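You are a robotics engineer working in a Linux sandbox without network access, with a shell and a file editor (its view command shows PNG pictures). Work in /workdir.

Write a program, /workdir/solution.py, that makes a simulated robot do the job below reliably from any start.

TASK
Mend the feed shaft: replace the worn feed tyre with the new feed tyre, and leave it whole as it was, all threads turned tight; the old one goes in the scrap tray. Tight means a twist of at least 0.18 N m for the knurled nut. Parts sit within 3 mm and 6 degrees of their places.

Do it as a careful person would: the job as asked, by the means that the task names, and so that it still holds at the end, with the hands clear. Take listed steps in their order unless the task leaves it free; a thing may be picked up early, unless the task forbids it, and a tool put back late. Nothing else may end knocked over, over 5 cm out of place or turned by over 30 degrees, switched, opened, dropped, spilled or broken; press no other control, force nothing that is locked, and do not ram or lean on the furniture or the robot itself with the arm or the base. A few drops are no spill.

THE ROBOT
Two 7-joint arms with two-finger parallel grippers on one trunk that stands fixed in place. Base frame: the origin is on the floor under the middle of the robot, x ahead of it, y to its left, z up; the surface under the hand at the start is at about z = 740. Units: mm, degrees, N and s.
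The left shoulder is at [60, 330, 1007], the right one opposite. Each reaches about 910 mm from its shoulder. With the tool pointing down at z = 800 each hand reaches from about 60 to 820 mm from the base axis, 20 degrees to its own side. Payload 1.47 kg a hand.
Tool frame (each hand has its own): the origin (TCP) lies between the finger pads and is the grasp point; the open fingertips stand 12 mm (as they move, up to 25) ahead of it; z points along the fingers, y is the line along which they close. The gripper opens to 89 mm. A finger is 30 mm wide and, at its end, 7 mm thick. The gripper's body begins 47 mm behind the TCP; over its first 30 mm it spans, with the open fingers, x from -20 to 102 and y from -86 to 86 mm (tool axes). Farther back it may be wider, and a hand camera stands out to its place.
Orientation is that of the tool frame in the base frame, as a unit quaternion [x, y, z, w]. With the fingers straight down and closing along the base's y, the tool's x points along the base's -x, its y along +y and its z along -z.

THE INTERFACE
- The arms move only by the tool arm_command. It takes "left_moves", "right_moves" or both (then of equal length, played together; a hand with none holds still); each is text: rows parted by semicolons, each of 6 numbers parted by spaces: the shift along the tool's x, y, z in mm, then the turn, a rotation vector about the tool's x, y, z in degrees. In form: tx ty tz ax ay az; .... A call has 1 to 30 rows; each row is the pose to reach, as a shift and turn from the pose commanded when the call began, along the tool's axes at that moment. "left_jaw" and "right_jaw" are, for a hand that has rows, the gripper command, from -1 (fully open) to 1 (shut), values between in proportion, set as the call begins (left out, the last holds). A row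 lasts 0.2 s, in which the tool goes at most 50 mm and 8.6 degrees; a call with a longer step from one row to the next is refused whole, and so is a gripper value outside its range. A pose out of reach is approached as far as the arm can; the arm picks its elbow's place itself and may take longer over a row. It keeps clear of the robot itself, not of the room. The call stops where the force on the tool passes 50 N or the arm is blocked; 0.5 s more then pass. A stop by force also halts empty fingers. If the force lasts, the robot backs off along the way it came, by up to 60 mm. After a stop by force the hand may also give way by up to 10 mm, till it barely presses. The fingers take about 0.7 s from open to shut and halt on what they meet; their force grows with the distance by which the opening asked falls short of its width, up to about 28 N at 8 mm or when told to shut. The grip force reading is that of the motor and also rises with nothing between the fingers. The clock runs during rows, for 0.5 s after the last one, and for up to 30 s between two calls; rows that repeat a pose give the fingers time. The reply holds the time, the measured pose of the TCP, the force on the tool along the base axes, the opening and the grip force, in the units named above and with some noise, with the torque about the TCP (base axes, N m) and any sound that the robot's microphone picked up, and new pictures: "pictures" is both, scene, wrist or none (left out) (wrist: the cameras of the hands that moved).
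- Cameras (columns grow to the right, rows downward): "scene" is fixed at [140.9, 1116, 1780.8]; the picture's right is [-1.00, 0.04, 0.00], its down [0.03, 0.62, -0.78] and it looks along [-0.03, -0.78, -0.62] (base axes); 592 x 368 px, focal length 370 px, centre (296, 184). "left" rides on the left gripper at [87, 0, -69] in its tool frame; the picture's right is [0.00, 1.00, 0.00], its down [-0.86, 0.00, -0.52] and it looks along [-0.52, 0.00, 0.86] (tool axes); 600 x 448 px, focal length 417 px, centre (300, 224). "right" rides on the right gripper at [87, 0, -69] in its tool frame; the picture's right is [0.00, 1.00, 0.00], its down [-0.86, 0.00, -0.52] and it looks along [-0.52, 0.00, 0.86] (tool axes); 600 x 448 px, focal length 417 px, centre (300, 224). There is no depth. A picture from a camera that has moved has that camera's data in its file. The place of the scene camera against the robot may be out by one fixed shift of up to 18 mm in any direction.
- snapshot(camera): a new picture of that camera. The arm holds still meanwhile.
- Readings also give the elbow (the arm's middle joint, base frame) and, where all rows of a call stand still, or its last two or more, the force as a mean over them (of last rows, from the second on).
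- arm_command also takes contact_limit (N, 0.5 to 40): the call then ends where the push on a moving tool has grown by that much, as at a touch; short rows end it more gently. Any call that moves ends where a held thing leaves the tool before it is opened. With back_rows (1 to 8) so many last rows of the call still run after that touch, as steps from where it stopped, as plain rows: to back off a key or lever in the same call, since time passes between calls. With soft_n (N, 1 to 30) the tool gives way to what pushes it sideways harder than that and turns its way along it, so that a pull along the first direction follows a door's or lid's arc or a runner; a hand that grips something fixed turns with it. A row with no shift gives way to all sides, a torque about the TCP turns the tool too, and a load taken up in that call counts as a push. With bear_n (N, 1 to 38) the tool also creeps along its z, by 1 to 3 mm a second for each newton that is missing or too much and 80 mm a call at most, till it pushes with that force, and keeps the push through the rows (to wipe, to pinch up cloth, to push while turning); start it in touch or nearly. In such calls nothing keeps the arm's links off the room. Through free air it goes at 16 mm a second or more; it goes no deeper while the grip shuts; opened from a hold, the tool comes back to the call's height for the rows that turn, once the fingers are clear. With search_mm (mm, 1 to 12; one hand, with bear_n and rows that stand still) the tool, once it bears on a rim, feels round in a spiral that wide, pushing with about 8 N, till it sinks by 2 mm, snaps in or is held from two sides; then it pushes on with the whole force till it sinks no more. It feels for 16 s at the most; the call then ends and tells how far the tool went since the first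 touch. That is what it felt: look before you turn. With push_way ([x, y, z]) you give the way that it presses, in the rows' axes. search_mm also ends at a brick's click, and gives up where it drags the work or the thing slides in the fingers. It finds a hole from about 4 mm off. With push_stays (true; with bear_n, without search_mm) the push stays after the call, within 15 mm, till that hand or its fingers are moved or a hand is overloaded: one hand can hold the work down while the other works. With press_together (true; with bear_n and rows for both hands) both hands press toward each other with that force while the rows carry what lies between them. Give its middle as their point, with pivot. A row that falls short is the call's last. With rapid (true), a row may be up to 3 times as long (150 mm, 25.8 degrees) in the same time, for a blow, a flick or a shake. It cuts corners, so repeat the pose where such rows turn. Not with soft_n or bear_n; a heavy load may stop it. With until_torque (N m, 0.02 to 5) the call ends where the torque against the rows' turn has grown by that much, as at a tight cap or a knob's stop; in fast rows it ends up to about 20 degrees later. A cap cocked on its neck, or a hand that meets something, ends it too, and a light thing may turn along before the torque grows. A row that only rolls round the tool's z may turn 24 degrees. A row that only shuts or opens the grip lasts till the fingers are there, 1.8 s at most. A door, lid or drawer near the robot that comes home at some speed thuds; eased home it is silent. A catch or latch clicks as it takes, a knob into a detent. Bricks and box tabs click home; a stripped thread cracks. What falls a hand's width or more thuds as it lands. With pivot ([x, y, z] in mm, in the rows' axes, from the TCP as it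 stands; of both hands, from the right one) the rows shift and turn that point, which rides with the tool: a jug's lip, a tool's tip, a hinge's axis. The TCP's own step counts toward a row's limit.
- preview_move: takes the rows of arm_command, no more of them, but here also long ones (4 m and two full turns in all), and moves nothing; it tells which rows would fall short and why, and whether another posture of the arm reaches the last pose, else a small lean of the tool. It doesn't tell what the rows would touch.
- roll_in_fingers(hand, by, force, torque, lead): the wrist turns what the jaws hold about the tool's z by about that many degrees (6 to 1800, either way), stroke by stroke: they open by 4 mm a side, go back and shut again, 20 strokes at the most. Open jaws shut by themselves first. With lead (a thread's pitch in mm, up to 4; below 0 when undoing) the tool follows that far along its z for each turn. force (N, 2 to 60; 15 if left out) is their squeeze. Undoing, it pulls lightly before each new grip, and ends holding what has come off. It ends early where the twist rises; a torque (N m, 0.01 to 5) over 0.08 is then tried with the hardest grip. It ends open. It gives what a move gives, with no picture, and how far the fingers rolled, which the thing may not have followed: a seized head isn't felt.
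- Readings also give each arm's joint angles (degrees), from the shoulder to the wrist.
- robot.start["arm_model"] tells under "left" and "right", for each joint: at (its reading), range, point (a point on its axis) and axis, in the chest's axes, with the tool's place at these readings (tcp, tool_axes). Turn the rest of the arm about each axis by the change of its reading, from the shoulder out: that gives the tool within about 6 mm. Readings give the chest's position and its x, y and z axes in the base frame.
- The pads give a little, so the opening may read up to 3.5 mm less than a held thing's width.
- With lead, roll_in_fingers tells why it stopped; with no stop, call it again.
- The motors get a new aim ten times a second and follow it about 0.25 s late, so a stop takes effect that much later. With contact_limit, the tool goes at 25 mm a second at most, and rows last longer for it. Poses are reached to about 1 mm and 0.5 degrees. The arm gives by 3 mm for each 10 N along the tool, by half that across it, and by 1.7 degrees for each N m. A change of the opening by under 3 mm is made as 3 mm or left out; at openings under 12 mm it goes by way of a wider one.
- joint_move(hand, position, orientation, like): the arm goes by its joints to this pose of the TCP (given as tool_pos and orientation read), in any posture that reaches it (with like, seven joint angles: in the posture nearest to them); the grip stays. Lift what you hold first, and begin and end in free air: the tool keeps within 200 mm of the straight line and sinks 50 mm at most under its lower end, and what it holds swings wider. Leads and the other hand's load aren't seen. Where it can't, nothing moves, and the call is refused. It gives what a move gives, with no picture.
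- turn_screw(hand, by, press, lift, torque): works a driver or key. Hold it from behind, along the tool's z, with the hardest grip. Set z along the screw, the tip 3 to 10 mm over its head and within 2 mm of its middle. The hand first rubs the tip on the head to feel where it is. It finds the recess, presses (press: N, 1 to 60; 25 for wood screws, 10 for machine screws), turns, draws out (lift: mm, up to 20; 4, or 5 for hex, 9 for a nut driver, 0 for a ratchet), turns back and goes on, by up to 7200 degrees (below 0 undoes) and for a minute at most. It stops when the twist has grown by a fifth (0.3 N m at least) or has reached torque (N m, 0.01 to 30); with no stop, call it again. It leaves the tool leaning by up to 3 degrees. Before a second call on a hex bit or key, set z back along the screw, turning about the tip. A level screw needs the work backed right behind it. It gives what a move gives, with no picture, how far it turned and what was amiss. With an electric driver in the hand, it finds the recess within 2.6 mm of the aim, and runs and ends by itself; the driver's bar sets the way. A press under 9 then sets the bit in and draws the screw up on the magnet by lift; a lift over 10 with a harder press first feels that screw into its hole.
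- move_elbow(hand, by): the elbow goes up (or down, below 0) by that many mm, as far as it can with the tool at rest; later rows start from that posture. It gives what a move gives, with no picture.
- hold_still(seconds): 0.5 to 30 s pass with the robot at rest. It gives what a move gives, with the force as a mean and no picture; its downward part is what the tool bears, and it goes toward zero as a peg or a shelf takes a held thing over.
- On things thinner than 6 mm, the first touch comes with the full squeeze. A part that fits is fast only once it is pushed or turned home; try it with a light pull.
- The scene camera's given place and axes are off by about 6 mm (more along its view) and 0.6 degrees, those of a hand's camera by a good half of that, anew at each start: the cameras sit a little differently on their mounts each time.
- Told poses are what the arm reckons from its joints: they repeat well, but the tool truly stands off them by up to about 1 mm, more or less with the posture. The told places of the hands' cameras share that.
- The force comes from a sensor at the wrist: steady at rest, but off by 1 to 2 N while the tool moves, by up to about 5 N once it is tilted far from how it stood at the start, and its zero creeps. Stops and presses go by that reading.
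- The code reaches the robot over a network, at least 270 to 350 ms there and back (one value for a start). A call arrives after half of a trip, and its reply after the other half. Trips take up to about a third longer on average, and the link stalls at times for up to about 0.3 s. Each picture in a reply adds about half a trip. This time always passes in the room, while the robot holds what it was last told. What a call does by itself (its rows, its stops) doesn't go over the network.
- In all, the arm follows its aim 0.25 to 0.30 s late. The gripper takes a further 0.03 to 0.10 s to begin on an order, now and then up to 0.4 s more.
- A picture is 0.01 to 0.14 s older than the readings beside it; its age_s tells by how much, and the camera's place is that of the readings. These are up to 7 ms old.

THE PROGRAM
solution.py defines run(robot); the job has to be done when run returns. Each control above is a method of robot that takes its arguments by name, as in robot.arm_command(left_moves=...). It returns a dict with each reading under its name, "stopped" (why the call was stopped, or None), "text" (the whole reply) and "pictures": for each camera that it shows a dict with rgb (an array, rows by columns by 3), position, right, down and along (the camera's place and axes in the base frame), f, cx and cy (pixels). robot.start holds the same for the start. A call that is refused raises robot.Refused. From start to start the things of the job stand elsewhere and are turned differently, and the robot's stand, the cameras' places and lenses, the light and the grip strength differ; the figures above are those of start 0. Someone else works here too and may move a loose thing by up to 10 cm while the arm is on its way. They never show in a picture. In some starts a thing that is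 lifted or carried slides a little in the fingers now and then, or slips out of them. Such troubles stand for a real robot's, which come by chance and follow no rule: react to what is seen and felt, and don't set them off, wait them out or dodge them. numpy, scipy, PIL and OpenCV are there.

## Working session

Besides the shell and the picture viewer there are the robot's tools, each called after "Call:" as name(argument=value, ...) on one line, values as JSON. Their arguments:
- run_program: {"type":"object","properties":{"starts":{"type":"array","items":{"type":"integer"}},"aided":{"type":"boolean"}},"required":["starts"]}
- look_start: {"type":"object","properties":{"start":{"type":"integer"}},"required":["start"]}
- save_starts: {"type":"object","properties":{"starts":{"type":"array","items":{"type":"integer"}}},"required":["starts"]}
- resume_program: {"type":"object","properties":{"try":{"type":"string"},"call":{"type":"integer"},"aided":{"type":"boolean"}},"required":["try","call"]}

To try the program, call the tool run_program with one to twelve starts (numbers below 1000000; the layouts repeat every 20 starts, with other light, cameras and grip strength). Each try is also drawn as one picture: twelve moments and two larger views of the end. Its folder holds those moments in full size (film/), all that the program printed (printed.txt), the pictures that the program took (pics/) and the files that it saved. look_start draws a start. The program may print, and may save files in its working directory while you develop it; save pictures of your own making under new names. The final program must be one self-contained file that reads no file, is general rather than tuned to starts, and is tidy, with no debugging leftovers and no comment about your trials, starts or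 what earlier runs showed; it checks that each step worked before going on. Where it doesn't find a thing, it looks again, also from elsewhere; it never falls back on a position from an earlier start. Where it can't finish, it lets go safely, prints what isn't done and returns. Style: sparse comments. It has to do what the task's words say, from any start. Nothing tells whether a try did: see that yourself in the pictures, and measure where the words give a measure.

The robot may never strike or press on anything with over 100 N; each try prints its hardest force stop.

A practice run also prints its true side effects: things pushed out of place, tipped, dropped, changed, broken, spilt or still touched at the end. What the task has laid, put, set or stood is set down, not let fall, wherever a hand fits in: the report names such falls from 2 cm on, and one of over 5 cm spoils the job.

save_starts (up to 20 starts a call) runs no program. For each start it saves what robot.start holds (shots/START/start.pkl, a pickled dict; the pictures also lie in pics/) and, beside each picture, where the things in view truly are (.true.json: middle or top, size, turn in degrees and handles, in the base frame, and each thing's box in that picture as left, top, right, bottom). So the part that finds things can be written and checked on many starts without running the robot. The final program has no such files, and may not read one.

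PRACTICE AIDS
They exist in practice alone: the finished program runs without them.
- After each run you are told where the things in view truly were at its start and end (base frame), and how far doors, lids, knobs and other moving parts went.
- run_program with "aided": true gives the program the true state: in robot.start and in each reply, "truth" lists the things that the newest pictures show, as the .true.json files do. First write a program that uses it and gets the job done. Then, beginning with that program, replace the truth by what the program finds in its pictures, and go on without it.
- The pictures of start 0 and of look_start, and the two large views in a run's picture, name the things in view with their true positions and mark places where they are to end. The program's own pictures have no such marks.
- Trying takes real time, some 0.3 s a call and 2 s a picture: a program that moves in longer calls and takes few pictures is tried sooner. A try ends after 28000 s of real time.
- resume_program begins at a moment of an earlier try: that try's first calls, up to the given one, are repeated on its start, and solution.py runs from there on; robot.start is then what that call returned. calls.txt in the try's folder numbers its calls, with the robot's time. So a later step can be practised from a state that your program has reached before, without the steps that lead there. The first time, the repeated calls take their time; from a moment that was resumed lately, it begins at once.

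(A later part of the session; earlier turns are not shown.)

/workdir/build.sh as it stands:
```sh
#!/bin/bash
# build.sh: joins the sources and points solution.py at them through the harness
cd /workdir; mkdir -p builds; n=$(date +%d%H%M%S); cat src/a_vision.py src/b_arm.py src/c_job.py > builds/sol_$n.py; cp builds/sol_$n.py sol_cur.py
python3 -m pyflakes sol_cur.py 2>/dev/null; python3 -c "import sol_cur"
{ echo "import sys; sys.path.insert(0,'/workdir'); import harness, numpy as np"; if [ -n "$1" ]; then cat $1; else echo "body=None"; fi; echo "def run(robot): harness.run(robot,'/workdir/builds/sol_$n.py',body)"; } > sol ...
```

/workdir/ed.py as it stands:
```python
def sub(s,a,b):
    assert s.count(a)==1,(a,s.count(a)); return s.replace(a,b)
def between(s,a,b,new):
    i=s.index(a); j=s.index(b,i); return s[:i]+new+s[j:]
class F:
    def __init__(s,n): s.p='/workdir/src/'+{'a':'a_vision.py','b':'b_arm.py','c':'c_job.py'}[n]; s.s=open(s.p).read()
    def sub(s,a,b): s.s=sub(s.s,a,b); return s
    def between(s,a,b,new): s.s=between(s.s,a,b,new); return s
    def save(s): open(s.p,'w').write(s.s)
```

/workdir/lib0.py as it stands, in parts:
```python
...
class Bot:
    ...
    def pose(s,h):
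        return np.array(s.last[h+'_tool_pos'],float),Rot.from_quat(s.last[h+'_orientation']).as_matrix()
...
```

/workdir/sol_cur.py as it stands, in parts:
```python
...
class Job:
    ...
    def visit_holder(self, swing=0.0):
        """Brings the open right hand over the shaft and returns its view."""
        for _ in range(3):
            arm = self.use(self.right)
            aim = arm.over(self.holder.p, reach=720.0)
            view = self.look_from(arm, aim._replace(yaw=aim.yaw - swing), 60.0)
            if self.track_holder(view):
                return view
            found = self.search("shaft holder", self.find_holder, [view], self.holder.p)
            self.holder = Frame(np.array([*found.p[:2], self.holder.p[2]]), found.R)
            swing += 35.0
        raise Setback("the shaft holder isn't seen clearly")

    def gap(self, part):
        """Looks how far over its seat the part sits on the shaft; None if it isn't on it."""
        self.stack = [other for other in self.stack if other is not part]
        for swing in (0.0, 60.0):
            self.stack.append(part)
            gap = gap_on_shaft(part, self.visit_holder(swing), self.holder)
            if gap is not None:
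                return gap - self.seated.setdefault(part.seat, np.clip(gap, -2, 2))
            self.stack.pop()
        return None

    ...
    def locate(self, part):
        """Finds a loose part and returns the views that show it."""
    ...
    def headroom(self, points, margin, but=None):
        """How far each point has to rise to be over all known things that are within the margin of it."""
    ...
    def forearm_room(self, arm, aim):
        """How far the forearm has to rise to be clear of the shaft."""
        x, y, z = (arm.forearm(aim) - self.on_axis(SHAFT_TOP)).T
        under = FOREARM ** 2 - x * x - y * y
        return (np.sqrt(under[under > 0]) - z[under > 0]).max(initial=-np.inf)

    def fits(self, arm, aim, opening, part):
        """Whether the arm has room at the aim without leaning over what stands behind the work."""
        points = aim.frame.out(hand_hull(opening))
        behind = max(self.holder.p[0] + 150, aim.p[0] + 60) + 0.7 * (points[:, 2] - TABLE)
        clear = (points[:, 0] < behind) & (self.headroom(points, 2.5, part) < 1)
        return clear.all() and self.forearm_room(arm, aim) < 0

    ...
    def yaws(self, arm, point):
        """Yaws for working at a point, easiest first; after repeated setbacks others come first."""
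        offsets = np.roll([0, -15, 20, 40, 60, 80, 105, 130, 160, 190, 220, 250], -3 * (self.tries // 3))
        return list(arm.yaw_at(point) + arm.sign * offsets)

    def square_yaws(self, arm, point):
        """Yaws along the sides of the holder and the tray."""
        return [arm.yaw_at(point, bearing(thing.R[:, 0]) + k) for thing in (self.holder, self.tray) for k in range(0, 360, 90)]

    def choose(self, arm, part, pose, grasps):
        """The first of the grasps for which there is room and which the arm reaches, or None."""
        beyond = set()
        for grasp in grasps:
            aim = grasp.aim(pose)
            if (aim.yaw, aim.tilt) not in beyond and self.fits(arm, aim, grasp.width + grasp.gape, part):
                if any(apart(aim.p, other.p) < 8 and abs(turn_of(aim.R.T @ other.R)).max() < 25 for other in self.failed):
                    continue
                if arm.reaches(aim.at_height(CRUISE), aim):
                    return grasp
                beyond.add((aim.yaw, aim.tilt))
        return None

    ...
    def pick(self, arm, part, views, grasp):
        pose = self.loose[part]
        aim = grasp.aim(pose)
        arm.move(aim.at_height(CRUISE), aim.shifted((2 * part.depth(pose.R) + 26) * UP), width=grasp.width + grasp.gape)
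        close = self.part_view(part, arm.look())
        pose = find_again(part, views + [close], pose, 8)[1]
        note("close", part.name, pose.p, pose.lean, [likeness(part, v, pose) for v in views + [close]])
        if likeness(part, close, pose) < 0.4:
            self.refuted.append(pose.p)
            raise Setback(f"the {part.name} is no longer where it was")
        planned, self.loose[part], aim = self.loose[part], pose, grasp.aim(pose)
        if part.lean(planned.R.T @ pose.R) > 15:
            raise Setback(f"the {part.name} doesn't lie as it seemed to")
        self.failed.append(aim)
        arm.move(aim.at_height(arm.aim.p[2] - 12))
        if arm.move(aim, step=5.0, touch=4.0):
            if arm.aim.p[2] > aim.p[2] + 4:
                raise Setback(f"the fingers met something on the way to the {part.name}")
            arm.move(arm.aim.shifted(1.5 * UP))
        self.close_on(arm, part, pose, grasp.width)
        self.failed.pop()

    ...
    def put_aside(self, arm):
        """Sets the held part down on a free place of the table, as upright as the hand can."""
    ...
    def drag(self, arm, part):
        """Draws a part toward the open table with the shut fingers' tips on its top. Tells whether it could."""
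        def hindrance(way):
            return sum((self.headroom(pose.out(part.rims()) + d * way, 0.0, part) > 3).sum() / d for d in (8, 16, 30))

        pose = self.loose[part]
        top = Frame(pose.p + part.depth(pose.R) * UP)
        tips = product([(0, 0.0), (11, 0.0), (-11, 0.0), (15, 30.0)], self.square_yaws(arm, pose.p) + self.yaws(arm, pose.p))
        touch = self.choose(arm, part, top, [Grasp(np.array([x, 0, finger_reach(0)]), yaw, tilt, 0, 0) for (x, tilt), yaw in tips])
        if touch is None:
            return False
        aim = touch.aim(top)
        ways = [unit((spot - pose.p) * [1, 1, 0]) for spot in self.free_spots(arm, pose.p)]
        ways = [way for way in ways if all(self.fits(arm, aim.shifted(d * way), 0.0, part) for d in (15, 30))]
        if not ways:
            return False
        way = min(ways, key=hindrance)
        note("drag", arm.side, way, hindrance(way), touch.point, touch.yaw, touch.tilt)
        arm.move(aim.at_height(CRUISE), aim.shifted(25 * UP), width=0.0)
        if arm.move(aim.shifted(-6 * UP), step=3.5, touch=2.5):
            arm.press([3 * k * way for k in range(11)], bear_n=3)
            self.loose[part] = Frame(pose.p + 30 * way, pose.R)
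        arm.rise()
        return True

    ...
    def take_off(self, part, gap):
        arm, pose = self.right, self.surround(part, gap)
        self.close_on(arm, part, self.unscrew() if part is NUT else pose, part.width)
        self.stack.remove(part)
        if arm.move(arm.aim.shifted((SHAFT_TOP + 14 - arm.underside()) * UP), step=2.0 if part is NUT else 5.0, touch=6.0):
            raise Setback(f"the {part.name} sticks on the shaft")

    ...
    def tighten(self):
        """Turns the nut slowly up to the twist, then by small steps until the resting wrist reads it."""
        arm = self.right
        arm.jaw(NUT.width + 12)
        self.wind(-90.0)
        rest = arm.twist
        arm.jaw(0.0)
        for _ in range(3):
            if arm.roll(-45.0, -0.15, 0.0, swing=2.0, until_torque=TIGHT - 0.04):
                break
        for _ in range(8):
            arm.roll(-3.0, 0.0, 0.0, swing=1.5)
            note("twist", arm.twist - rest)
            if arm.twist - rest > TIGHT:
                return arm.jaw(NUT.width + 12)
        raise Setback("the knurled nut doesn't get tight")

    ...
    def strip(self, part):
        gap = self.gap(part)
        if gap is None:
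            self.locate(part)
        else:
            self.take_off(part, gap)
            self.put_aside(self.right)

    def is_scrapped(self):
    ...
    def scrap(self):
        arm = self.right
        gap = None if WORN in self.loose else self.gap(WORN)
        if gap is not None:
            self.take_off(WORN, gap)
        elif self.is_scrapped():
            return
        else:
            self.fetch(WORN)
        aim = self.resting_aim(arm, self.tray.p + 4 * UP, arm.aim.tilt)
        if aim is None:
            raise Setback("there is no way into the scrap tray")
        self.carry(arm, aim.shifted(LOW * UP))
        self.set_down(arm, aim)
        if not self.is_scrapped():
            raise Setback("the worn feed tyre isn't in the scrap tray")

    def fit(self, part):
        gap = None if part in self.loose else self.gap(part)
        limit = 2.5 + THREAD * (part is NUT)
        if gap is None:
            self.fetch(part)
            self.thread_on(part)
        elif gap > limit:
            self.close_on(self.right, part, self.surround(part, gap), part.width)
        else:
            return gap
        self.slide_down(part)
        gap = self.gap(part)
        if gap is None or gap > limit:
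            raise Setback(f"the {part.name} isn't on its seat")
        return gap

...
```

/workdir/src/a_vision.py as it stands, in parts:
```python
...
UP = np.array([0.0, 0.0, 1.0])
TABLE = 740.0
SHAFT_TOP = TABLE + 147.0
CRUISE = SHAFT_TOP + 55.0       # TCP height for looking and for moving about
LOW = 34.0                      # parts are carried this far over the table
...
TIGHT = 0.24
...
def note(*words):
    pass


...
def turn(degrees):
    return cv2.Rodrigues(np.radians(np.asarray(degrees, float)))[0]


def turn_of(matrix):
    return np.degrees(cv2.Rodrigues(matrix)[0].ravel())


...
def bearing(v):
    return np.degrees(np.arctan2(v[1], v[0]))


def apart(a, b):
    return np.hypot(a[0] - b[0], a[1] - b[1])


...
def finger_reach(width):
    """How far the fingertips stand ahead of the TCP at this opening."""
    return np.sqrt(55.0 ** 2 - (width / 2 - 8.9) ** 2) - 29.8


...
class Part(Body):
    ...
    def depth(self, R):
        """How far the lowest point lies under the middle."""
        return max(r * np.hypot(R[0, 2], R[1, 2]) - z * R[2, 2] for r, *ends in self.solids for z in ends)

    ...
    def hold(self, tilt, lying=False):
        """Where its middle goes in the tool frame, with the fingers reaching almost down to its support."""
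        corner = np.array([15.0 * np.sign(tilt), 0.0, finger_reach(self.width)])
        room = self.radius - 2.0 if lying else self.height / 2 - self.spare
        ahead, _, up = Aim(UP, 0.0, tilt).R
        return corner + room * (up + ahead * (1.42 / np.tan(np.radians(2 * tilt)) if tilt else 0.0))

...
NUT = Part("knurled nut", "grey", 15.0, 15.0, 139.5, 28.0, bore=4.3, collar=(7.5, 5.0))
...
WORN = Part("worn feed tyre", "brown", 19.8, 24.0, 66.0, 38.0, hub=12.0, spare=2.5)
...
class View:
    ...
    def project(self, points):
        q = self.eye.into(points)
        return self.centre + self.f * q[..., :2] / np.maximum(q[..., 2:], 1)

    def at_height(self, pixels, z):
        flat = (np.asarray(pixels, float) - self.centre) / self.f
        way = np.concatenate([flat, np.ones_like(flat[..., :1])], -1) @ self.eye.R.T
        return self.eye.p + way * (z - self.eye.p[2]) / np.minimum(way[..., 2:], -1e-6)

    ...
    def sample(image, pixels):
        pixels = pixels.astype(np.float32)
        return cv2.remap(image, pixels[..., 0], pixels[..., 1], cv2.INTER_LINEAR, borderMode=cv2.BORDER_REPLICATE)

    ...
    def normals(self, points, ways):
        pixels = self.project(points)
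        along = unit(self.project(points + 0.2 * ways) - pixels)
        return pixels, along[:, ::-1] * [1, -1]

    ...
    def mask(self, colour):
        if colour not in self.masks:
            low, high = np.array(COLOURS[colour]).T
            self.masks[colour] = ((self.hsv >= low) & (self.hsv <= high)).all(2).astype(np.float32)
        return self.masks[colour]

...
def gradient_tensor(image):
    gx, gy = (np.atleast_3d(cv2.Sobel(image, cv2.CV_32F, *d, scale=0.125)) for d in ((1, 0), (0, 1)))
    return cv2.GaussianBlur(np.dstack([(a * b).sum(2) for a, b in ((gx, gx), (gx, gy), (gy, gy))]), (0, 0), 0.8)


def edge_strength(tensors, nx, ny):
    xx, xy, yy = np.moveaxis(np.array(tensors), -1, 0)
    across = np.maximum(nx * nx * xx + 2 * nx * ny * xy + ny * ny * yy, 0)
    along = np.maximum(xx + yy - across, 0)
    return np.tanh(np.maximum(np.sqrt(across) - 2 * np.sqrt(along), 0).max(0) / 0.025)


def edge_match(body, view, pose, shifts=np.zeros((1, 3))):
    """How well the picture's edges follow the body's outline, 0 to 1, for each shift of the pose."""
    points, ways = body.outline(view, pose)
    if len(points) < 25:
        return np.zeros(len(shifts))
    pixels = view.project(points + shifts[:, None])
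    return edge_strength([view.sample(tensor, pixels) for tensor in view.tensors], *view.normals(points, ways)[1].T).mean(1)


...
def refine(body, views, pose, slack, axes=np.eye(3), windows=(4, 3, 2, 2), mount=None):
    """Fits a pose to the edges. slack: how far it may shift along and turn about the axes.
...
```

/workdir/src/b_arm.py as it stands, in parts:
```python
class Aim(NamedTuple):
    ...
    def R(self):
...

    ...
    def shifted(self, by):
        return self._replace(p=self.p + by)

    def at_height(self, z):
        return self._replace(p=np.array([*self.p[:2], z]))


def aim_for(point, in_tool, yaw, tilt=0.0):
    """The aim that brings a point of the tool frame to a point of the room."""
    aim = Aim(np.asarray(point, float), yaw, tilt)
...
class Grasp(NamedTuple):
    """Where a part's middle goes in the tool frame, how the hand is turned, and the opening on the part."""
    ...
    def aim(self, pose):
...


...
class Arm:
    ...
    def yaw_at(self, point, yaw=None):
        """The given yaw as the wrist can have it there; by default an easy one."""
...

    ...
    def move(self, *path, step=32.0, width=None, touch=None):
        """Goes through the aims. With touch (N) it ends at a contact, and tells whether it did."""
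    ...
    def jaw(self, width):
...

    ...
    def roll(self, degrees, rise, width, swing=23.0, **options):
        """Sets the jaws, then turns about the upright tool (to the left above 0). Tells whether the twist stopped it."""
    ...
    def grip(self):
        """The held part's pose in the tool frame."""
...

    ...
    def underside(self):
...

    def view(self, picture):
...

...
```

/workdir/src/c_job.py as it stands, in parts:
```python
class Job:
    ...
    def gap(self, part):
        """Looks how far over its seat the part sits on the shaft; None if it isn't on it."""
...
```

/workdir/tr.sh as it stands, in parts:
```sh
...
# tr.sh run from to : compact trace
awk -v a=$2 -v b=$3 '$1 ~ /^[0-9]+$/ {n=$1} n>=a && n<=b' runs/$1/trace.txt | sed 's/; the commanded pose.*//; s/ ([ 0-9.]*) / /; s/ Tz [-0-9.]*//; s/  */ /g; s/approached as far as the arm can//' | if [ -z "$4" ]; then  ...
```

```bash
cd /workdir && ls runs | tail -30; for r in 017_start20 017_start21 017_start22; do echo == $r; grep -n "tighten\|twist\|run_down" runs/$r/trace.txt | sed 's/ q\[\([^]]*\), \([-0-9]*\)\]/ wrist \2/; s/; the commanded pose.*//' | cut -c1-230 | tail -32; done
```

```text
015_start1
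015_start10
015_start11
015_start12
015_start13
015_start14
015_start4
015_start7
016_start0
016_start17
016_start18
016_start19
017_start20
017_start21
017_start22
017_start23
017_start24
017_start25
017_start26
017_start27
017_start28
017_start35
017_start37
017_start39
018_start13
018_start21
018_start24
018_start39
019_start24
020_start24
== 017_start20
375: 288  537.6 (16.8) r screw_on>run_down>roll [604.7, 40.2, 901.7] F[3.6, -0.1, -0.4] Tz 0.0 w27.2 wrist 137 
376: 289  541.6 ( 5.2) r run_down>wind>roll [603.9, 40.4, 901.7] F[-0.2, -1.0, 0.0] Tz -0.01 w39.7 wrist -137 
377: 290 look#66 right run_down>wind>look [knurled nut [605.0, 40.0, 881.0] tilt 0 yaw 135.0]
380: 291  543.4 ( 1.2) r run_down>wind>move [605.0, 39.6, 900.1] F[0.1, -0.6, -0.5] Tz -0.02 w39.7 wrist -137 
381: 292  551.0 (30.0) r screw_on>run_down>roll [605.0, 40.1, 899.4] F[0.0, -0.8, -0.6] Tz -0.02 w27.5 wrist 137 
382: 293  554.9 ( 5.7) r run_down>wind>roll [604.8, 39.8, 898.2] F[0.2, -0.6, -0.6] Tz -0.01 w40.3 wrist -137 
383: 294 look#67 right run_down>wind>look [knurled nut [605.0, 40.0, 880.0] tilt 0 yaw -155.0]
386: 295  556.7 ( 1.2) r run_down>wind>move [604.1, 39.8, 900.9] F[0.3, -1.0, -0.3] Tz -0.02 w40.3 wrist -137 
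387: 296  560.1 (12.2) r screw_on>run_down>roll [604.7, 40.0, 900.0] F[-0.2, -0.2, -0.3] Tz -0.08 w27.2 wrist -38 stopped in row 12 (right hand): the torque grew by the amount asked
388: 297  561.4 ( 2.8) r screw_on>tighten>jaw [604.7, 39.9, 900.0] F[0.2, -0.9, -0.5] Tz -0.02 w40.3 wrist -38 
389: 298  563.2 ( 1.4) r tighten>wind>roll [604.5, 40.5, 900.0] F[0.1, -1.0, -0.4] Tz -0.01 w40.3 wrist -86 
390: 299 look#68 right tighten>wind>look [knurled nut [605.0, 40.0, 879.0] tilt 0 yaw 108.0]
393: 300  565.0 ( 1.2) r tighten>wind>move [604.7, 40.2, 899.8] F[0.2, -0.9, -0.6] Tz -0.01 w40.3 wrist -86 
394: 301  566.6 ( 3.4) r screw_on>tighten>jaw [604.7, 40.0, 899.7] F[-0.1, -1.1, -0.5] Tz 0.0 w28.5 wrist -86 
395: 302  570.5 (15.3) r screw_on>tighten>roll [604.7, 40.1, 899.6] F[-0.4, -1.1, -0.2] Tz -0.16 w28.5 wrist -76 stopped in row 7 (right hand): the torque grew by the amount asked
396: 303  572.2 ( 7.6) r screw_on>tighten>roll [604.7, 40.1, 899.6] F[0.1, -1.3, -0.3] Tz 0.21 w28.5 wrist -74 
397:       * twist 0.22
398: 304  574.0 ( 6.8) r screw_on>tighten>roll [604.7, 40.5, 899.2] F[0.3, -0.3, -0.4] Tz 0.15 w28.5 wrist -71 
399:       * twist 0.16
400: 305  575.7 ( 6.3) r screw_on>tighten>roll [604.7, 40.5, 899.0] F[0.0, -0.8, -0.2] Tz 0.13 w28.0 wrist -68 
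401:       * twist 0.14
402: 306  578.3 (10.5) r screw_on>tighten>roll [604.8, 40.4, 898.8] F[0.3, -0.8, -1.8] Tz 0.05 w28.0 wrist -66 
403:       * twist 0.06
404: 307  580.0 ( 7.2) r screw_on>tighten>roll [604.9, 40.3, 898.7] F[0.0, -0.7, -3.5] Tz 0.03 w27.5 wrist -63 
405:       * twist 0.04
406: 308  581.8 ( 6.8) r screw_on>tighten>roll [604.9, 40.0, 898.6] F[0.1, -1.4, -3.7] Tz 0.18 w27.2 wrist -60 
407:       * twist 0.19
408: 309  583.5 ( 6.8) r screw_on>tighten>roll [604.9, 39.9, 898.6] F[0.3, -1.4, -3.8] Tz 0.22 w27.2 wrist -57 
409:       * twist 0.23
410: 310  585.3 ( 7.0) r screw_on>tighten>roll [605.0, 39.9, 898.6] F[-0.5, -1.6, -3.4] Tz 0.26 w27.2 wrist -55 
411:       * twist 0.27
412: 311  587.5 ( 4.4) r screw_on>tighten>jaw [605.0, 40.1, 899.7] F[0.4, -0.9, -0.3] Tz -0.01 w40.3 wrist -54 
== 017_start21
353: 275  490.3 (29.1) r screw_on>run_down>roll [504.2, -111.6, 903.5] F[2.3, -1.3, 0.4] Tz 0.02 w27.9 wrist 144 
354: 276  494.4 ( 6.4) r run_down>wind>roll [503.5, -110.4, 904.3] F[0.0, 0.3, -0.2] Tz 0.0 w40.1 wrist -144 
355: 277 look#64 right run_down>wind>look [knurled nut [505.0, -110.0, 884.0] tilt 0 yaw -107.0]
358: 278  496.0 ( 1.0) r run_down>wind>move [504.7, -109.8, 902.7] F[0.2, 0.0, 0.2] Tz 0.01 w40.1 wrist -143 
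359: 279  501.0 (24.6) r screw_on>run_down>roll [504.8, -110.7, 901.8] F[-0.4, 0.3, 0.2] Tz 0.03 w27.5 wrist 143 
360: 280  504.8 ( 5.9) r run_down>wind>roll [504.9, -109.8, 901.5] F[0.0, 0.2, 0.0] Tz 0.0 w40.5 wrist -143 
361: 281 look#65 right run_down>wind>look [knurled nut [505.0, -110.0, 883.0] tilt 0 yaw -45.0]
364: 282  506.4 ( 0.9) r run_down>wind>move [503.8, -110.7, 902.4] F[0.2, 0.0, 0.4] Tz 0.0 w40.5 wrist -143 
365: 283  511.4 (21.4) r screw_on>run_down>roll [504.4, -111.4, 901.1] F[2.3, -0.8, 0.3] Tz 0.03 w28.6 wrist 144 
366: 284  515.5 ( 4.4) r run_down>wind>roll [503.3, -110.3, 901.2] F[0.3, 0.1, 0.1] Tz 0.0 w40.1 wrist -144 
367: 285 look#66 right run_down>wind>look [knurled nut [505.0, -110.0, 882.0] tilt 0 yaw 17.0]
370: 286  517.0 ( 1.0) r run_down>wind>move [504.5, -110.2, 900.2] F[0.0, 0.3, 0.1] Tz 0.01 w40.1 wrist -144 
371: 287  523.9 (26.0) r screw_on>run_down>roll [504.8, -110.7, 899.1] F[0.0, -0.2, 0.0] Tz -0.01 w28.6 wrist 144 
372: 288  527.9 ( 5.2) r run_down>wind>roll [505.7, -110.3, 899.0] F[0.1, 0.1, 0.2] Tz 0.0 w40.1 wrist -144 
373: 289 look#67 right run_down>wind>look [knurled nut [505.0, -110.0, 881.0] tilt 0 yaw 77.0]
376: 290  529.5 ( 1.0) r run_down>wind>move [504.3, -110.1, 899.8] F[0.0, 0.1, 0.2] Tz 0.0 w40.1 wrist -144 
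377: 291  536.6 (33.3) r screw_on>run_down>roll [504.8, -110.9, 898.9] F[0.5, -2.3, 0.1] Tz 0.02 w27.2 wrist 144 
378: 292  540.6 ( 5.6) r run_down>wind>roll [504.6, -109.9, 898.9] F[-0.3, 0.5, 0.0] Tz 0.0 w40.5 wrist -144 
379: 293 look#68 right run_down>wind>look [knurled nut [505.0, -110.0, 880.0] tilt 0 yaw 137.0]
382: 294  542.3 ( 1.2) r run_down>wind>move [503.1, -109.9, 899.7] F[-0.1, -0.3, 0.3] Tz 0.0 w40.5 wrist -144 
383: 295  544.9 ( 8.7) r screw_on>run_down>roll [503.8, -109.1, 899.6] F[-0.1, 1.4, 0.2] Tz -0.1 w27.9 wrist -87 stopped in row 7 (right hand): the torque grew by the amount asked
384: 296  546.2 ( 3.4) r screw_on>tighten>jaw [503.8, -109.3, 899.7] F[0.0, 0.3, -0.2] Tz 0.0 w40.1 wrist -87 
385: 297  547.4 ( 1.1) r tighten>wind>roll [503.8, -109.4, 899.7] F[0.2, 0.1, 0.0] Tz 0.0 w40.1 wrist -90 
386: 298 look#69 right tighten>wind>look [knurled nut [505.0, -110.0, 879.0] tilt 0 yaw 78.0]
389: 299  549.0 ( 1.1) r tighten>wind>move [504.1, -110.3, 898.7] F[-0.1, 0.3, 0.1] Tz 0.0 w40.1 wrist -90 
390: 300  550.5 ( 3.6) r screw_on>tighten>jaw [504.5, -109.9, 898.7] F[0.1, 0.4, 0.3] Tz 0.01 w28.6 wrist -90 
391: 301  554.7 (16.8) r screw_on>tighten>roll [504.6, -109.6, 898.2] F[-0.7, 0.5, -0.2] Tz -0.09 w27.2 wrist -74 stopped in row 11 (right hand): the torque grew by the amount asked
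392: 302  556.4 ( 7.4) r screw_on>tighten>roll [504.6, -109.5, 898.2] F[0.2, 0.6, -0.1] Tz 0.2 w27.2 wrist -72 
393:       * twist 0.2
394: 303  558.0 ( 7.2) r screw_on>tighten>roll [504.7, -109.5, 898.2] F[-0.5, 0.0, 0.0] Tz 0.27 w27.2 wrist -69 
395:       * twist 0.27
396: 304  559.3 ( 3.6) r screw_on>tighten>jaw [504.8, -109.5, 898.2] F[-0.1, 0.0, 0.0] Tz 0.01 w40.1 wrist -69 
== 017_start22
321: 247  427.2 (20.7) r screw_on>run_down>roll [604.4, -10.5, 903.2] F[-0.4, -1.1, 0.0] Tz 0.0 w27.5 wrist 137 
322: 248  431.0 ( 4.9) r run_down>wind>roll [604.2, -9.4, 903.4] F[-0.4, -0.4, 0.6] Tz 0.0 w39.7 wrist -136 
323: 249 look#58 right run_down>wind>look [knurled nut [605.0, -10.0, 884.0] tilt 0 yaw -66.0]
326: 250  432.6 ( 0.8) r run_down>wind>move [605.3, -11.3, 902.1] F[-0.1, -0.1, 0.3] Tz 0.0 w39.7 wrist -137 
327: 251  437.2 (16.9) r screw_on>run_down>roll [605.2, -9.8, 901.3] F[0.4, 1.9, 0.2] Tz -0.01 w28.2 wrist 137 
328: 252  441.0 ( 4.3) r run_down>wind>roll [605.3, -10.6, 901.3] F[0.2, -0.5, 0.0] Tz -0.01 w40.0 wrist -137 
329: 253 look#59 right run_down>wind>look [knurled nut [605.0, -10.0, 883.0] tilt 0 yaw 3.0]
332: 254  442.6 ( 0.8) r run_down>wind>move [604.1, -10.7, 903.1] F[0.0, -0.5, 0.1] Tz 0.0 w40.0 wrist -137 
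333: 255  447.4 (16.2) r screw_on>run_down>roll [604.6, -10.5, 902.3] F[-0.8, -0.5, 2.6] Tz -0.03 w28.5 wrist 137 
334: 256  451.3 ( 3.8) r run_down>wind>roll [604.2, -10.7, 901.3] F[0.4, -0.2, 0.1] Tz 0.0 w40.3 wrist -137 
335: 257 look#60 right run_down>wind>look [knurled nut [605.0, -10.0, 882.0] tilt 0 yaw 71.0]
338: 258  452.9 ( 0.9) r run_down>wind>move [606.3, -10.3, 900.2] F[0.3, -0.5, 0.1] Tz 0.0 w40.3 wrist -137 
339: 259  460.9 (24.1) r screw_on>run_down>roll [605.6, -9.1, 899.6] F[2.3, 2.9, 0.0] Tz 0.02 w28.5 wrist 137 
340: 260  464.8 ( 4.5) r run_down>wind>roll [605.7, -10.3, 900.0] F[0.0, -0.6, -0.2] Tz 0.0 w40.3 wrist -137 
341: 261 look#61 right run_down>wind>look [brass bush [605.0, -10.0, 864.0] tilt 0 yaw -88.0] [knurled nut [605.0, -10.0, 881.0] tilt 0 yaw 139.0]
344: 262  466.4 ( 1.0) r run_down>wind>move [604.9, -10.7, 900.5] F[0.3, -0.5, 0.0] Tz 0.0 w40.3 wrist -137 
345: 263  473.8 (26.8) r screw_on>run_down>roll [604.7, -10.0, 899.5] F[0.6, -0.5, 0.6] Tz -0.01 w28.5 wrist 137 
346: 264  477.7 ( 4.4) r run_down>wind>roll [605.2, -10.6, 898.8] F[0.2, -0.7, -0.2] Tz 0.0 w40.3 wrist -137 
347: 265 look#62 right run_down>wind>look [knurled nut [605.0, -10.0, 880.0] tilt 0 yaw -153.0]
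350: 266  479.3 ( 1.0) r run_down>wind>move [604.3, -10.5, 899.9] F[0.2, -0.5, 0.1] Tz 0.0 w40.3 wrist -137 
351: 267  483.3 (14.0) r screw_on>run_down>roll [604.9, -9.9, 899.6] F[0.1, 1.1, 0.5] Tz -0.11 w28.2 wrist -39 stopped in row 11 (right hand): the torque grew by the amount asked
352: 268  484.6 ( 2.8) r screw_on>tighten>jaw [605.0, -10.0, 899.7] F[0.1, -0.4, 0.1] Tz 0.0 w40.0 wrist -39 
353: 269  486.2 ( 1.1) r tighten>wind>roll [604.8, -9.7, 899.8] F[0.1, -0.5, 0.2] Tz 0.0 w40.0 wrist -86 
354: 270 look#63 right tighten>wind>look [brass bush [605.0, -11.0, 864.0] tilt 0 yaw -88.0] [knurled nut [605.0, -10.0, 879.0] tilt 0 yaw 102.0]
357: 271  487.8 ( 0.9) r tighten>wind>move [605.4, -10.2, 898.4] F[0.1, -0.6, 0.0] Tz 0.0 w40.0 wrist -86 
358: 272  489.1 ( 2.5) r screw_on>tighten>jaw [605.0, -10.3, 898.3] F[-1.5, -0.8, 0.6] Tz 0.0 w27.5 wrist -86 
359: 273  492.1 (10.7) r screw_on>tighten>roll [605.0, -10.2, 898.3] F[2.0, 0.7, 0.1] Tz -0.15 w27.2 wrist -79 stopped in row 6 (right hand): the torque grew by the amount asked
360: 274  493.7 ( 6.1) r screw_on>tighten>roll [605.0, -10.2, 898.3] F[-0.3, -0.6, 0.2] Tz 0.18 w27.2 wrist -76 
361:       * twist 0.18
362: 275  495.4 ( 5.5) r screw_on>tighten>roll [605.0, -10.2, 898.3] F[-0.1, -0.5, 0.3] Tz 0.26 w27.2 wrist -74 
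363:       * twist 0.26
364: 276  496.6 ( 2.9) r screw_on>tighten>jaw [605.0, -10.2, 898.2] F[-0.1, -0.5, 0.0] Tz 0.0 w40.0 wrist -73 
```

```bash
cd /workdir && cp -r src src_v6 && cat > /tmp/e.py <<'EOF'
import sys; sys.path.insert(0,'/workdir')
from ed import *
c=F('c')
c.sub("""        arm.move(aim.at_height(CRUISE), aim.shifted((2 * part.depth(pose.R) + 26) * UP), width=grasp.width + grasp.gape)
""","""        arm.move(aim.at_height(CRUISE), width=grasp.width + grasp.gape)
        arm.move(aim.shifted((2 * part.depth(pose.R) + 26) * UP))
""")
c.sub("""        arm.move(aim.at_height(CRUISE), aim.shifted(25 * UP), width=0.0)
""","""        arm.move(aim.at_height(CRUISE), width=0.0)
        arm.move(aim.shifted(25 * UP))
""")
c.sub("""        gap = self.gap(part)
        if gap is None:
            self.locate(part)
        else:
            self.take_off(part, gap)
            self.put_aside(self.right)
""","""        gap = self.gap(part)
        if gap is not None:
            self.take_off(part, gap)
            self.put_aside(self.right)
        self.locate(part)
""")
c.sub("""        gap = None if WORN in self.loose else self.gap(WORN)
""","""        gap = self.gap(WORN)
""")
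c.sub("""        gap = None if part in self.loose else self.gap(part)
        limit =""","""        gap = self.gap(part)
        limit =""")
c.sub('''None if it isn't on it."""
        self.stack = [other''','''None if it isn't on it."""
        if part in self.loose:
            return None
        self.stack = [other''')
c.sub("""        for _ in range(3):
            if arm.roll(-45.0, -0.15, 0.0, swing=2.0, until_torque=TIGHT - 0.04):
                break
        for _ in range(8):
            arm.roll(-3.0, 0.0, 0.0, swing=1.5)
            note("twist", arm.twist - rest)
            if arm.twist - rest > TIGHT:
                return arm.jaw(NUT.width + 12)
        raise""","""        if arm.roll(-45.0, -0.15, 0.0, swing=2.0, until_torque=TIGHT - 0.04):
            for _ in range(14):
                arm.roll(-3.0, 0.0, 0.0, swing=1.5)
                note("twist", arm.twist - rest)
                if arm.twist - rest > TIGHT:
                    return arm.jaw(NUT.width + 12)
        raise""")
c.save()
EOF
python3 /tmp/e.py && awk 'length>120 {print FILENAME": "FNR": "length}' src/*.py | wc -l; awk 'length>120 {print FILENAME": "FNR": "$0}' src/*.py | grep -v "note("; nproc; free -g | head -2
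```

```text
18
src/a_vision.py: 214:         return np.array([r * turn(UP * a)[0] + z * UP for r, *ends in self.solids for z in ends for a in range(0, 360, 20)])
src/a_vision.py: 278:             view.tensors = self.tensors + [gradient_tensor(cv2.GaussianBlur(0.15 * self.mask(part.colour), (0, 0), 0.8))]
src/a_vision.py: 372:     return edge_strength([view.sample(tensor, pixels) for tensor in view.tensors], *view.normals(points, ways)[1].T).mean(1)
src/a_vision.py: 512:     leans = [(0, 1), (22, 6), (45, 10), (68, 14), (90, 24)] + [(112, 14), (135, 10), (158, 6), (180, 1)] * bool(part.collar)
src/a_vision.py: 546:     return pose if match > 0.62 and apart(pose.p, start.p) < 20 and pose.lean < 1 and abs(pose.p[2] - start.p[2]) < 0.1 else None
src/a_vision.py: 550:     """Fits a part that the first view shows at the pose, give or take the depth, to all views. Returns its likeness too."""
src/a_vision.py: 569:     pose = max((refine(part, [view], start, (4, 0.5, 4, 0.5, 8, 0), axes, (4, 3, 3, 2, 2, 2)) for start in starts), key=merit)
src/b_arm.py: 190:         """Sets the jaws, then turns about the upright tool (to the left above 0). Tells whether the twist stopped it."""
src/c_job.py: 180:             pairs = [(view, other, pose) for other in views for pose in new] + [(other, view, pose) for other, pose in guessed]
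src/c_job.py: 271:         return [arm.yaw_at(point, bearing(thing.R[:, 0]) + k) for thing in (self.holder, self.tray) for k in range(0, 360, 90)]
src/c_job.py: 279:                 if any(apart(aim.p, other.p) < 8 and abs(turn_of(aim.R.T @ other.R)).max() < 25 for other in self.failed):
src/c_job.py: 309:                 grasp = Grasp(part.hold(tilt, lying) + aside * ahead - rise * up, arm.yaw_at(pose.p, yaw), tilt, width, gape)
src/c_job.py: 360:             rise = max(self.headroom(points, 16.0).max() + 14, self.forearm_room(arm, aim), TABLE + LOW - points[:, 2].min())
src/c_job.py: 384:         grasp = self.choose(arm, arm.held, pose, [Grasp(arm.grip.p, yaw, tilt, arm.width) for yaw in self.yaws(arm, spot)])
src/c_job.py: 408:         tips = product([(0, 0.0), (11, 0.0), (-11, 0.0), (15, 30.0)], self.square_yaws(arm, pose.p) + self.yaws(arm, pose.p))
src/c_job.py: 409:         touch = self.choose(arm, part, top, [Grasp(np.array([x, 0, finger_reach(0)]), yaw, tilt, 0, 0) for (x, tilt), yaw in tips])
src/c_job.py: 506:         if arm.move(arm.aim.shifted((SHAFT_TOP + 14 - arm.underside()) * UP), step=2.0 if part is NUT else 5.0, touch=6.0):
2
               total        used        free      shared  buff/cache   available
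Mem:               3           0           3           0           0           3
```

```bash
cd /workdir && cat > /tmp/e.py <<'EOF'
import sys; sys.path.insert(0,'/workdir')
from ed import *
a=F('a')
a.sub("""        return np.array([r * turn(UP * a)[0] + z * UP for r, *ends in self.solids for z in ends for a in range(0, 360, 20)])
""","""        ring = np.array([turn(UP * angle)[0] for angle in range(0, 360, 20)])
        return np.vstack([r * ring + z * UP for r, *ends in self.solids for z in ends])
""")
a.sub("""            view.tensors = self.tensors + [gradient_tensor(cv2.GaussianBlur(0.15 * self.mask(part.colour), (0, 0), 0.8))]
""","""            patch = cv2.GaussianBlur(0.15 * self.mask(part.colour), (0, 0), 0.8)
            view.tensors = self.tensors + [gradient_tensor(patch)]
""")
a.sub("""    pixels = view.project(points + shifts[:, None])
    return edge_strength([view.sample(tensor, pixels) for tensor in view.tensors], *view.normals(points, ways)[1].T).mean(1)
""","""    pixels, normals = view.project(points + shifts[:, None]), view.normals(points, ways)[1]
    return edge_strength([view.sample(tensor, pixels) for tensor in view.tensors], *normals.T).mean(1)
""")
a.sub("""    leans = [(0, 1), (22, 6), (45, 10), (68, 14), (90, 24)] + [(112, 14), (135, 10), (158, 6), (180, 1)] * bool(part.collar)
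""","""    leans = [(0, 1), (22, 6), (45, 10), (68, 14), (90, 24)]
    if part.collar:
        leans += [(112, 14), (135, 10), (158, 6), (180, 1)]
""")
a.sub("""    return pose if match > 0.62 and apart(pose.p, start.p) < 20 and pose.lean < 1 and abs(pose.p[2] - start.p[2]) < 0.1 else None
""","""    stands = pose.lean < 1 and abs(pose.p[2] - start.p[2]) < 0.1
    return pose if stands and match > 0.62 and apart(pose.p, start.p) < 20 else None
""")
a.sub('''    """Fits a part that the first view shows at the pose, give or take the depth, to all views. Returns its likeness too."""''',
'''    """Fits a part that the first view shows at the pose, give or take the depth, to all views."""''')
a.sub("""    pose = max((refine(part, [view], start, (4, 0.5, 4, 0.5, 8, 0), axes, (4, 3, 3, 2, 2, 2)) for start in starts), key=merit)
""","""    fitted = [refine(part, [view], start, (4, 0.5, 4, 0.5, 8, 0), axes, (4, 3, 3, 2, 2, 2)) for start in starts]
    pose = max(fitted, key=merit)
""")
a.save()
b=F('b')
b.sub('''"""Sets the jaws, then turns about the upright tool (to the left above 0). Tells whether the twist stopped it."""''',
'''"""Sets the jaws, then turns the upright tool (anticlockwise above 0). Tells whether the twist stopped it."""''')
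b.save()
c=F('c')
c.sub("""            pairs = [(view, other, pose) for other in views for pose in new] + [(other, view, pose) for other, pose in guessed]
""","""            pairs = [(view, other, pose) for other in views for pose in new]
            pairs += [(other, view, pose) for other, pose in guessed]
""")
c.sub("""        return [arm.yaw_at(point, bearing(thing.R[:, 0]) + k) for thing in (self.holder, self.tray) for k in range(0, 360, 90)]
""","""        sides = product((self.holder, self.tray), range(0, 360, 90))
        return [arm.yaw_at(point, bearing(thing.R[:, 0]) + quarter) for thing, quarter in sides]
""")
c.sub("""            aim = grasp.aim(pose)
            if (aim.yaw, aim.tilt) not in beyond and self.fits(arm, aim, grasp.width + grasp.gape, part):
                if any(apart(aim.p, other.p) < 8 and abs(turn_of(aim.R.T @ other.R)).max() < 25 for other in self.failed):
                    continue
                if arm.reaches""","""            aim = grasp.aim(pose)
            if (aim.yaw, aim.tilt) in beyond or any(map(aim.is_like, self.failed)):
                continue
            if self.fits(arm, aim, grasp.width + grasp.gape, part):
                if arm.reaches""")
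c.sub("""                grasp = Grasp(part.hold(tilt, lying) + aside * ahead - rise * up, arm.yaw_at(pose.p, yaw), tilt, width, gape)
""","""                point = part.hold(tilt, lying) + aside * ahead - rise * up
                grasp = Grasp(point, arm.yaw_at(pose.p, yaw), tilt, width, gape)
""")
c.sub("""            rise = max(self.headroom(points, 16.0).max() + 14, self.forearm_room(arm, aim), TABLE + LOW - points[:, 2].min())
""","""            rise = max(self.headroom(points, 16.0).max() + 14, TABLE + LOW - points[:, 2].min(),
                       self.forearm_room(arm, aim))
""")
c.sub("""        grasp = self.choose(arm, arm.held, pose, [Grasp(arm.grip.p, yaw, tilt, arm.width) for yaw in self.yaws(arm, spot)])
""","""        grasps = [Grasp(arm.grip.p, yaw, tilt, arm.width) for yaw in self.yaws(arm, spot)]
        grasp = self.choose(arm, arm.held, pose, grasps)
""")
c.sub("""        tips = product([(0, 0.0), (11, 0.0), (-11, 0.0), (15, 30.0)], self.square_yaws(arm, pose.p) + self.yaws(arm, pose.p))
        touch = self.choose(arm, part, top, [Grasp(np.array([x, 0, finger_reach(0)]), yaw, tilt, 0, 0) for (x, tilt), yaw in tips])
""","""        yaws = self.square_yaws(arm, pose.p) + self.yaws(arm, pose.p)
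        touches = [Grasp(np.array([x, 0, finger_reach(0)]), yaw, tilt, 0.0, 0.0)
                   for x, tilt in ((0, 0.0), (11, 0.0), (-11, 0.0), (15, 30.0)) for yaw in yaws]
        touch = self.choose(arm, part, top, touches)
""")
c.sub("""        if arm.move(arm.aim.shifted((SHAFT_TOP + 14 - arm.underside()) * UP), step=2.0 if part is NUT else 5.0, touch=6.0):
""","""        clear = arm.aim.shifted((SHAFT_TOP + 14 - arm.underside()) * UP)
        if arm.move(clear, step=2.0 if part is NUT else 5.0, touch=6.0):
""")
c.save()
b=F('b')
b.sub("""        return self._replace(p=np.array([*self.p[:2], z]))
""","""        return self._replace(p=np.array([*self.p[:2], z]))

    def is_like(self, other):
        return apart(self.p, other.p) < 8 and abs(turn_of(self.R.T @ other.R)).max() < 25
""")
b.save()
EOF
python3 /tmp/e.py && awk 'length>120 {print FILENAME": "FNR": "$0}' src/*.py | grep -v "note("; ./build.sh; cat solution.py
```

```text
import sys; sys.path.insert(0,'/workdir'); import harness, numpy as np
body=None
def run(robot): harness.run(robot,'/workdir/builds/sol_01201810.py',body)
```

Call:
run_program(starts=[19,2,9,12], aided=true)

```text
start 19: the program ran to its end; ended at 658 s after 362 calls; force stops 0; side effects: none; picture: runs/021_start19/film.png
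truly, at the start (base frame, mm): drive gear middle [555.0, -160.0, 774.0], turned -90.0 degrees; new feed tyre middle [603.0, 145.0, 757.0], turned -163.0 degrees; long spacer middle [555.0, -160.0, 831.0], turned -90.0 degrees; guide disc middle [555.0, -160.0, 850.0], turned -90.0 degrees; brass bush middle [555.0, -160.0, 864.0], turned -90.0 degrees; knurled nut middle [555.0, -160.0, 879.0], turned -90.0 degrees; worn feed tyre middle [555.0, -160.0, 806.0], turned -90.0 degrees; scrap tray inside top [638.0, -337.0, 743.0], turned -109.0 degrees; shaft holder middle [555.0, -160.0, 813.0], turned -90.0 degrees; scrap tray middle [638.0, -337.0, 754.0], turned -109.0 degrees
truly, at the end (base frame, mm): drive gear middle [554.0, -160.0, 774.0], turned -90.0 degrees; new feed tyre middle [554.0, -160.0, 806.0], turned -96.0 degrees; long spacer middle [555.0, -160.0, 831.0], turned -93.0 degrees; guide disc middle [554.0, -160.0, 850.0], turned -91.0 degrees; brass bush middle [554.0, -160.0, 864.0], turned -92.0 degrees; knurled nut middle [554.0, -160.0, 879.0], turned 79.0 degrees; worn feed tyre middle [639.0, -334.0, 756.0], turned -94.0 degrees; scrap tray inside top [638.0, -337.0, 743.0], turned -109.0 degrees
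[140 t268] setback: the new feed tyre doesn't lie as it seemed to
[362 t658] the feed shaft is mended
real 1324 s, sim 658 s, 362 calls

start 2: the program ran to its end; ended at 518 s after 288 calls; force stops 0; side effects: none; picture: runs/021_start2/film.png
truly, at the start (base frame, mm): drive gear middle [605.0, -10.0, 774.0], turned -90.0 degrees; new feed tyre middle [609.0, 192.0, 752.0], turned 118.0 degrees; long spacer middle [605.0, -10.0, 831.0], turned -90.0 degrees; guide disc middle [605.0, -10.0, 850.0], turned -90.0 degrees; brass bush middle [605.0, -10.0, 864.0], turned -90.0 degrees; knurled nut middle [605.0, -10.0, 879.0], turned -90.0 degrees; worn feed tyre middle [605.0, -10.0, 806.0], turned -90.0 degrees; scrap tray inside top [684.0, -182.0, 743.0], turned -88.0 degrees
truly, at the end (base frame, mm): drive gear middle [605.0, -10.0, 774.0], turned -90.0 degrees; new feed tyre middle [604.0, -10.0, 806.0], turned 104.0 degrees; long spacer middle [606.0, -10.0, 831.0], turned -89.0 degrees; guide disc middle [605.0, -11.0, 850.0], turned -90.0 degrees; brass bush middle [605.0, -10.0, 864.0], turned -85.0 degrees; knurled nut middle [605.0, -10.0, 879.0], turned 88.0 degrees; worn feed tyre middle [685.0, -180.0, 756.0], turned -107.0 degrees; scrap tray inside top [684.0, -182.0, 743.0], turned -88.0 degrees
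truly, parts that move: brown carton back bottom flap turns from 90 (shut) to 0 (open) degrees: 0 at the start, 0 to 0 on the way, 0 at the end
[288 t518] the feed shaft is mended
real 973 s, sim 518 s, 288 calls

start 9: the program ran to its end; ended at 521 s after 283 calls; force stops 0; side effects: none; picture: runs/021_start9/film.png
truly, at the start (base frame, mm): drive gear middle [505.0, -10.0, 774.0], turned -90.0 degrees; new feed tyre middle [543.0, 238.0, 752.0], turned -158.0 degrees; long spacer middle [505.0, -10.0, 831.0], turned -90.0 degrees; guide disc middle [505.0, -10.0, 850.0], turned -90.0 degrees; brass bush middle [505.0, -10.0, 864.0], turned -90.0 degrees; knurled nut middle [505.0, -10.0, 879.0], turned -90.0 degrees; worn feed tyre middle [505.0, -10.0, 806.0], turned -90.0 degrees; scrap tray inside top [584.0, -168.0, 743.0], turned -102.0 degrees; shaft holder middle [505.0, -10.0, 813.0], turned -90.0 degrees
truly, at the end (base frame, mm): drive gear middle [505.0, -10.0, 774.0], turned -90.0 degrees; new feed tyre middle [505.0, -10.0, 806.0], turned -169.0 degrees; long spacer middle [505.0, -10.0, 831.0], turned -90.0 degrees; guide disc middle [505.0, -10.0, 850.0], turned -90.0 degrees; brass bush middle [504.0, -10.0, 864.0], turned -91.0 degrees; knurled nut middle [505.0, -10.0, 879.0], turned -11.0 degrees; worn feed tyre middle [583.0, -169.0, 756.0], turned -109.0 degrees; scrap tray inside top [584.0, -168.0, 743.0], turned -102.0 degrees
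[283 t521] the feed shaft is mended
real 1005 s, sim 521 s, 283 calls

start 12: the program ran to its end; ended at 567 s after 305 calls; force stops 0; side effects: none; picture: runs/021_start12/film.png
truly, at the start (base frame, mm): drive gear middle [455.0, -10.0, 774.0], turned -90.0 degrees; new feed tyre middle [443.0, 133.0, 752.0], turned -4.0 degrees; long spacer middle [455.0, -10.0, 831.0], turned -90.0 degrees; guide disc middle [455.0, -10.0, 850.0], turned -90.0 degrees; brass bush middle [455.0, -10.0, 864.0], turned -90.0 degrees; knurled nut middle [455.0, -10.0, 879.0], turned -90.0 degrees; worn feed tyre middle [455.0, -10.0, 806.0], turned -90.0 degrees; scrap tray inside top [546.0, -168.0, 743.0], turned -102.0 degrees; shaft holder middle [455.0, -10.0, 813.0], turned -90.0 degrees; scrap tray middle [546.0, -168.0, 754.0], turned -102.0 degrees
truly, at the end (base frame, mm): drive gear middle [454.0, -10.0, 774.0], turned -90.0 degrees; new feed tyre middle [455.0, -10.0, 806.0], turned -16.0 degrees; long spacer middle [455.0, -10.0, 831.0], turned -90.0 degrees; guide disc middle [455.0, -10.0, 850.0], turned -90.0 degrees; brass bush middle [455.0, -10.0, 864.0], turned -90.0 degrees; knurled nut middle [455.0, -10.0, 879.0], turned 59.0 degrees; worn feed tyre middle [547.0, -165.0, 756.0], turned -111.0 degrees; scrap tray inside top [546.0, -168.0, 743.0], turned -102.0 degrees
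[228 t403] setback: the fingers missed the knurled nut
[305 t566] the feed shaft is mended
real 1063 s, sim 566 s, 305 calls
```

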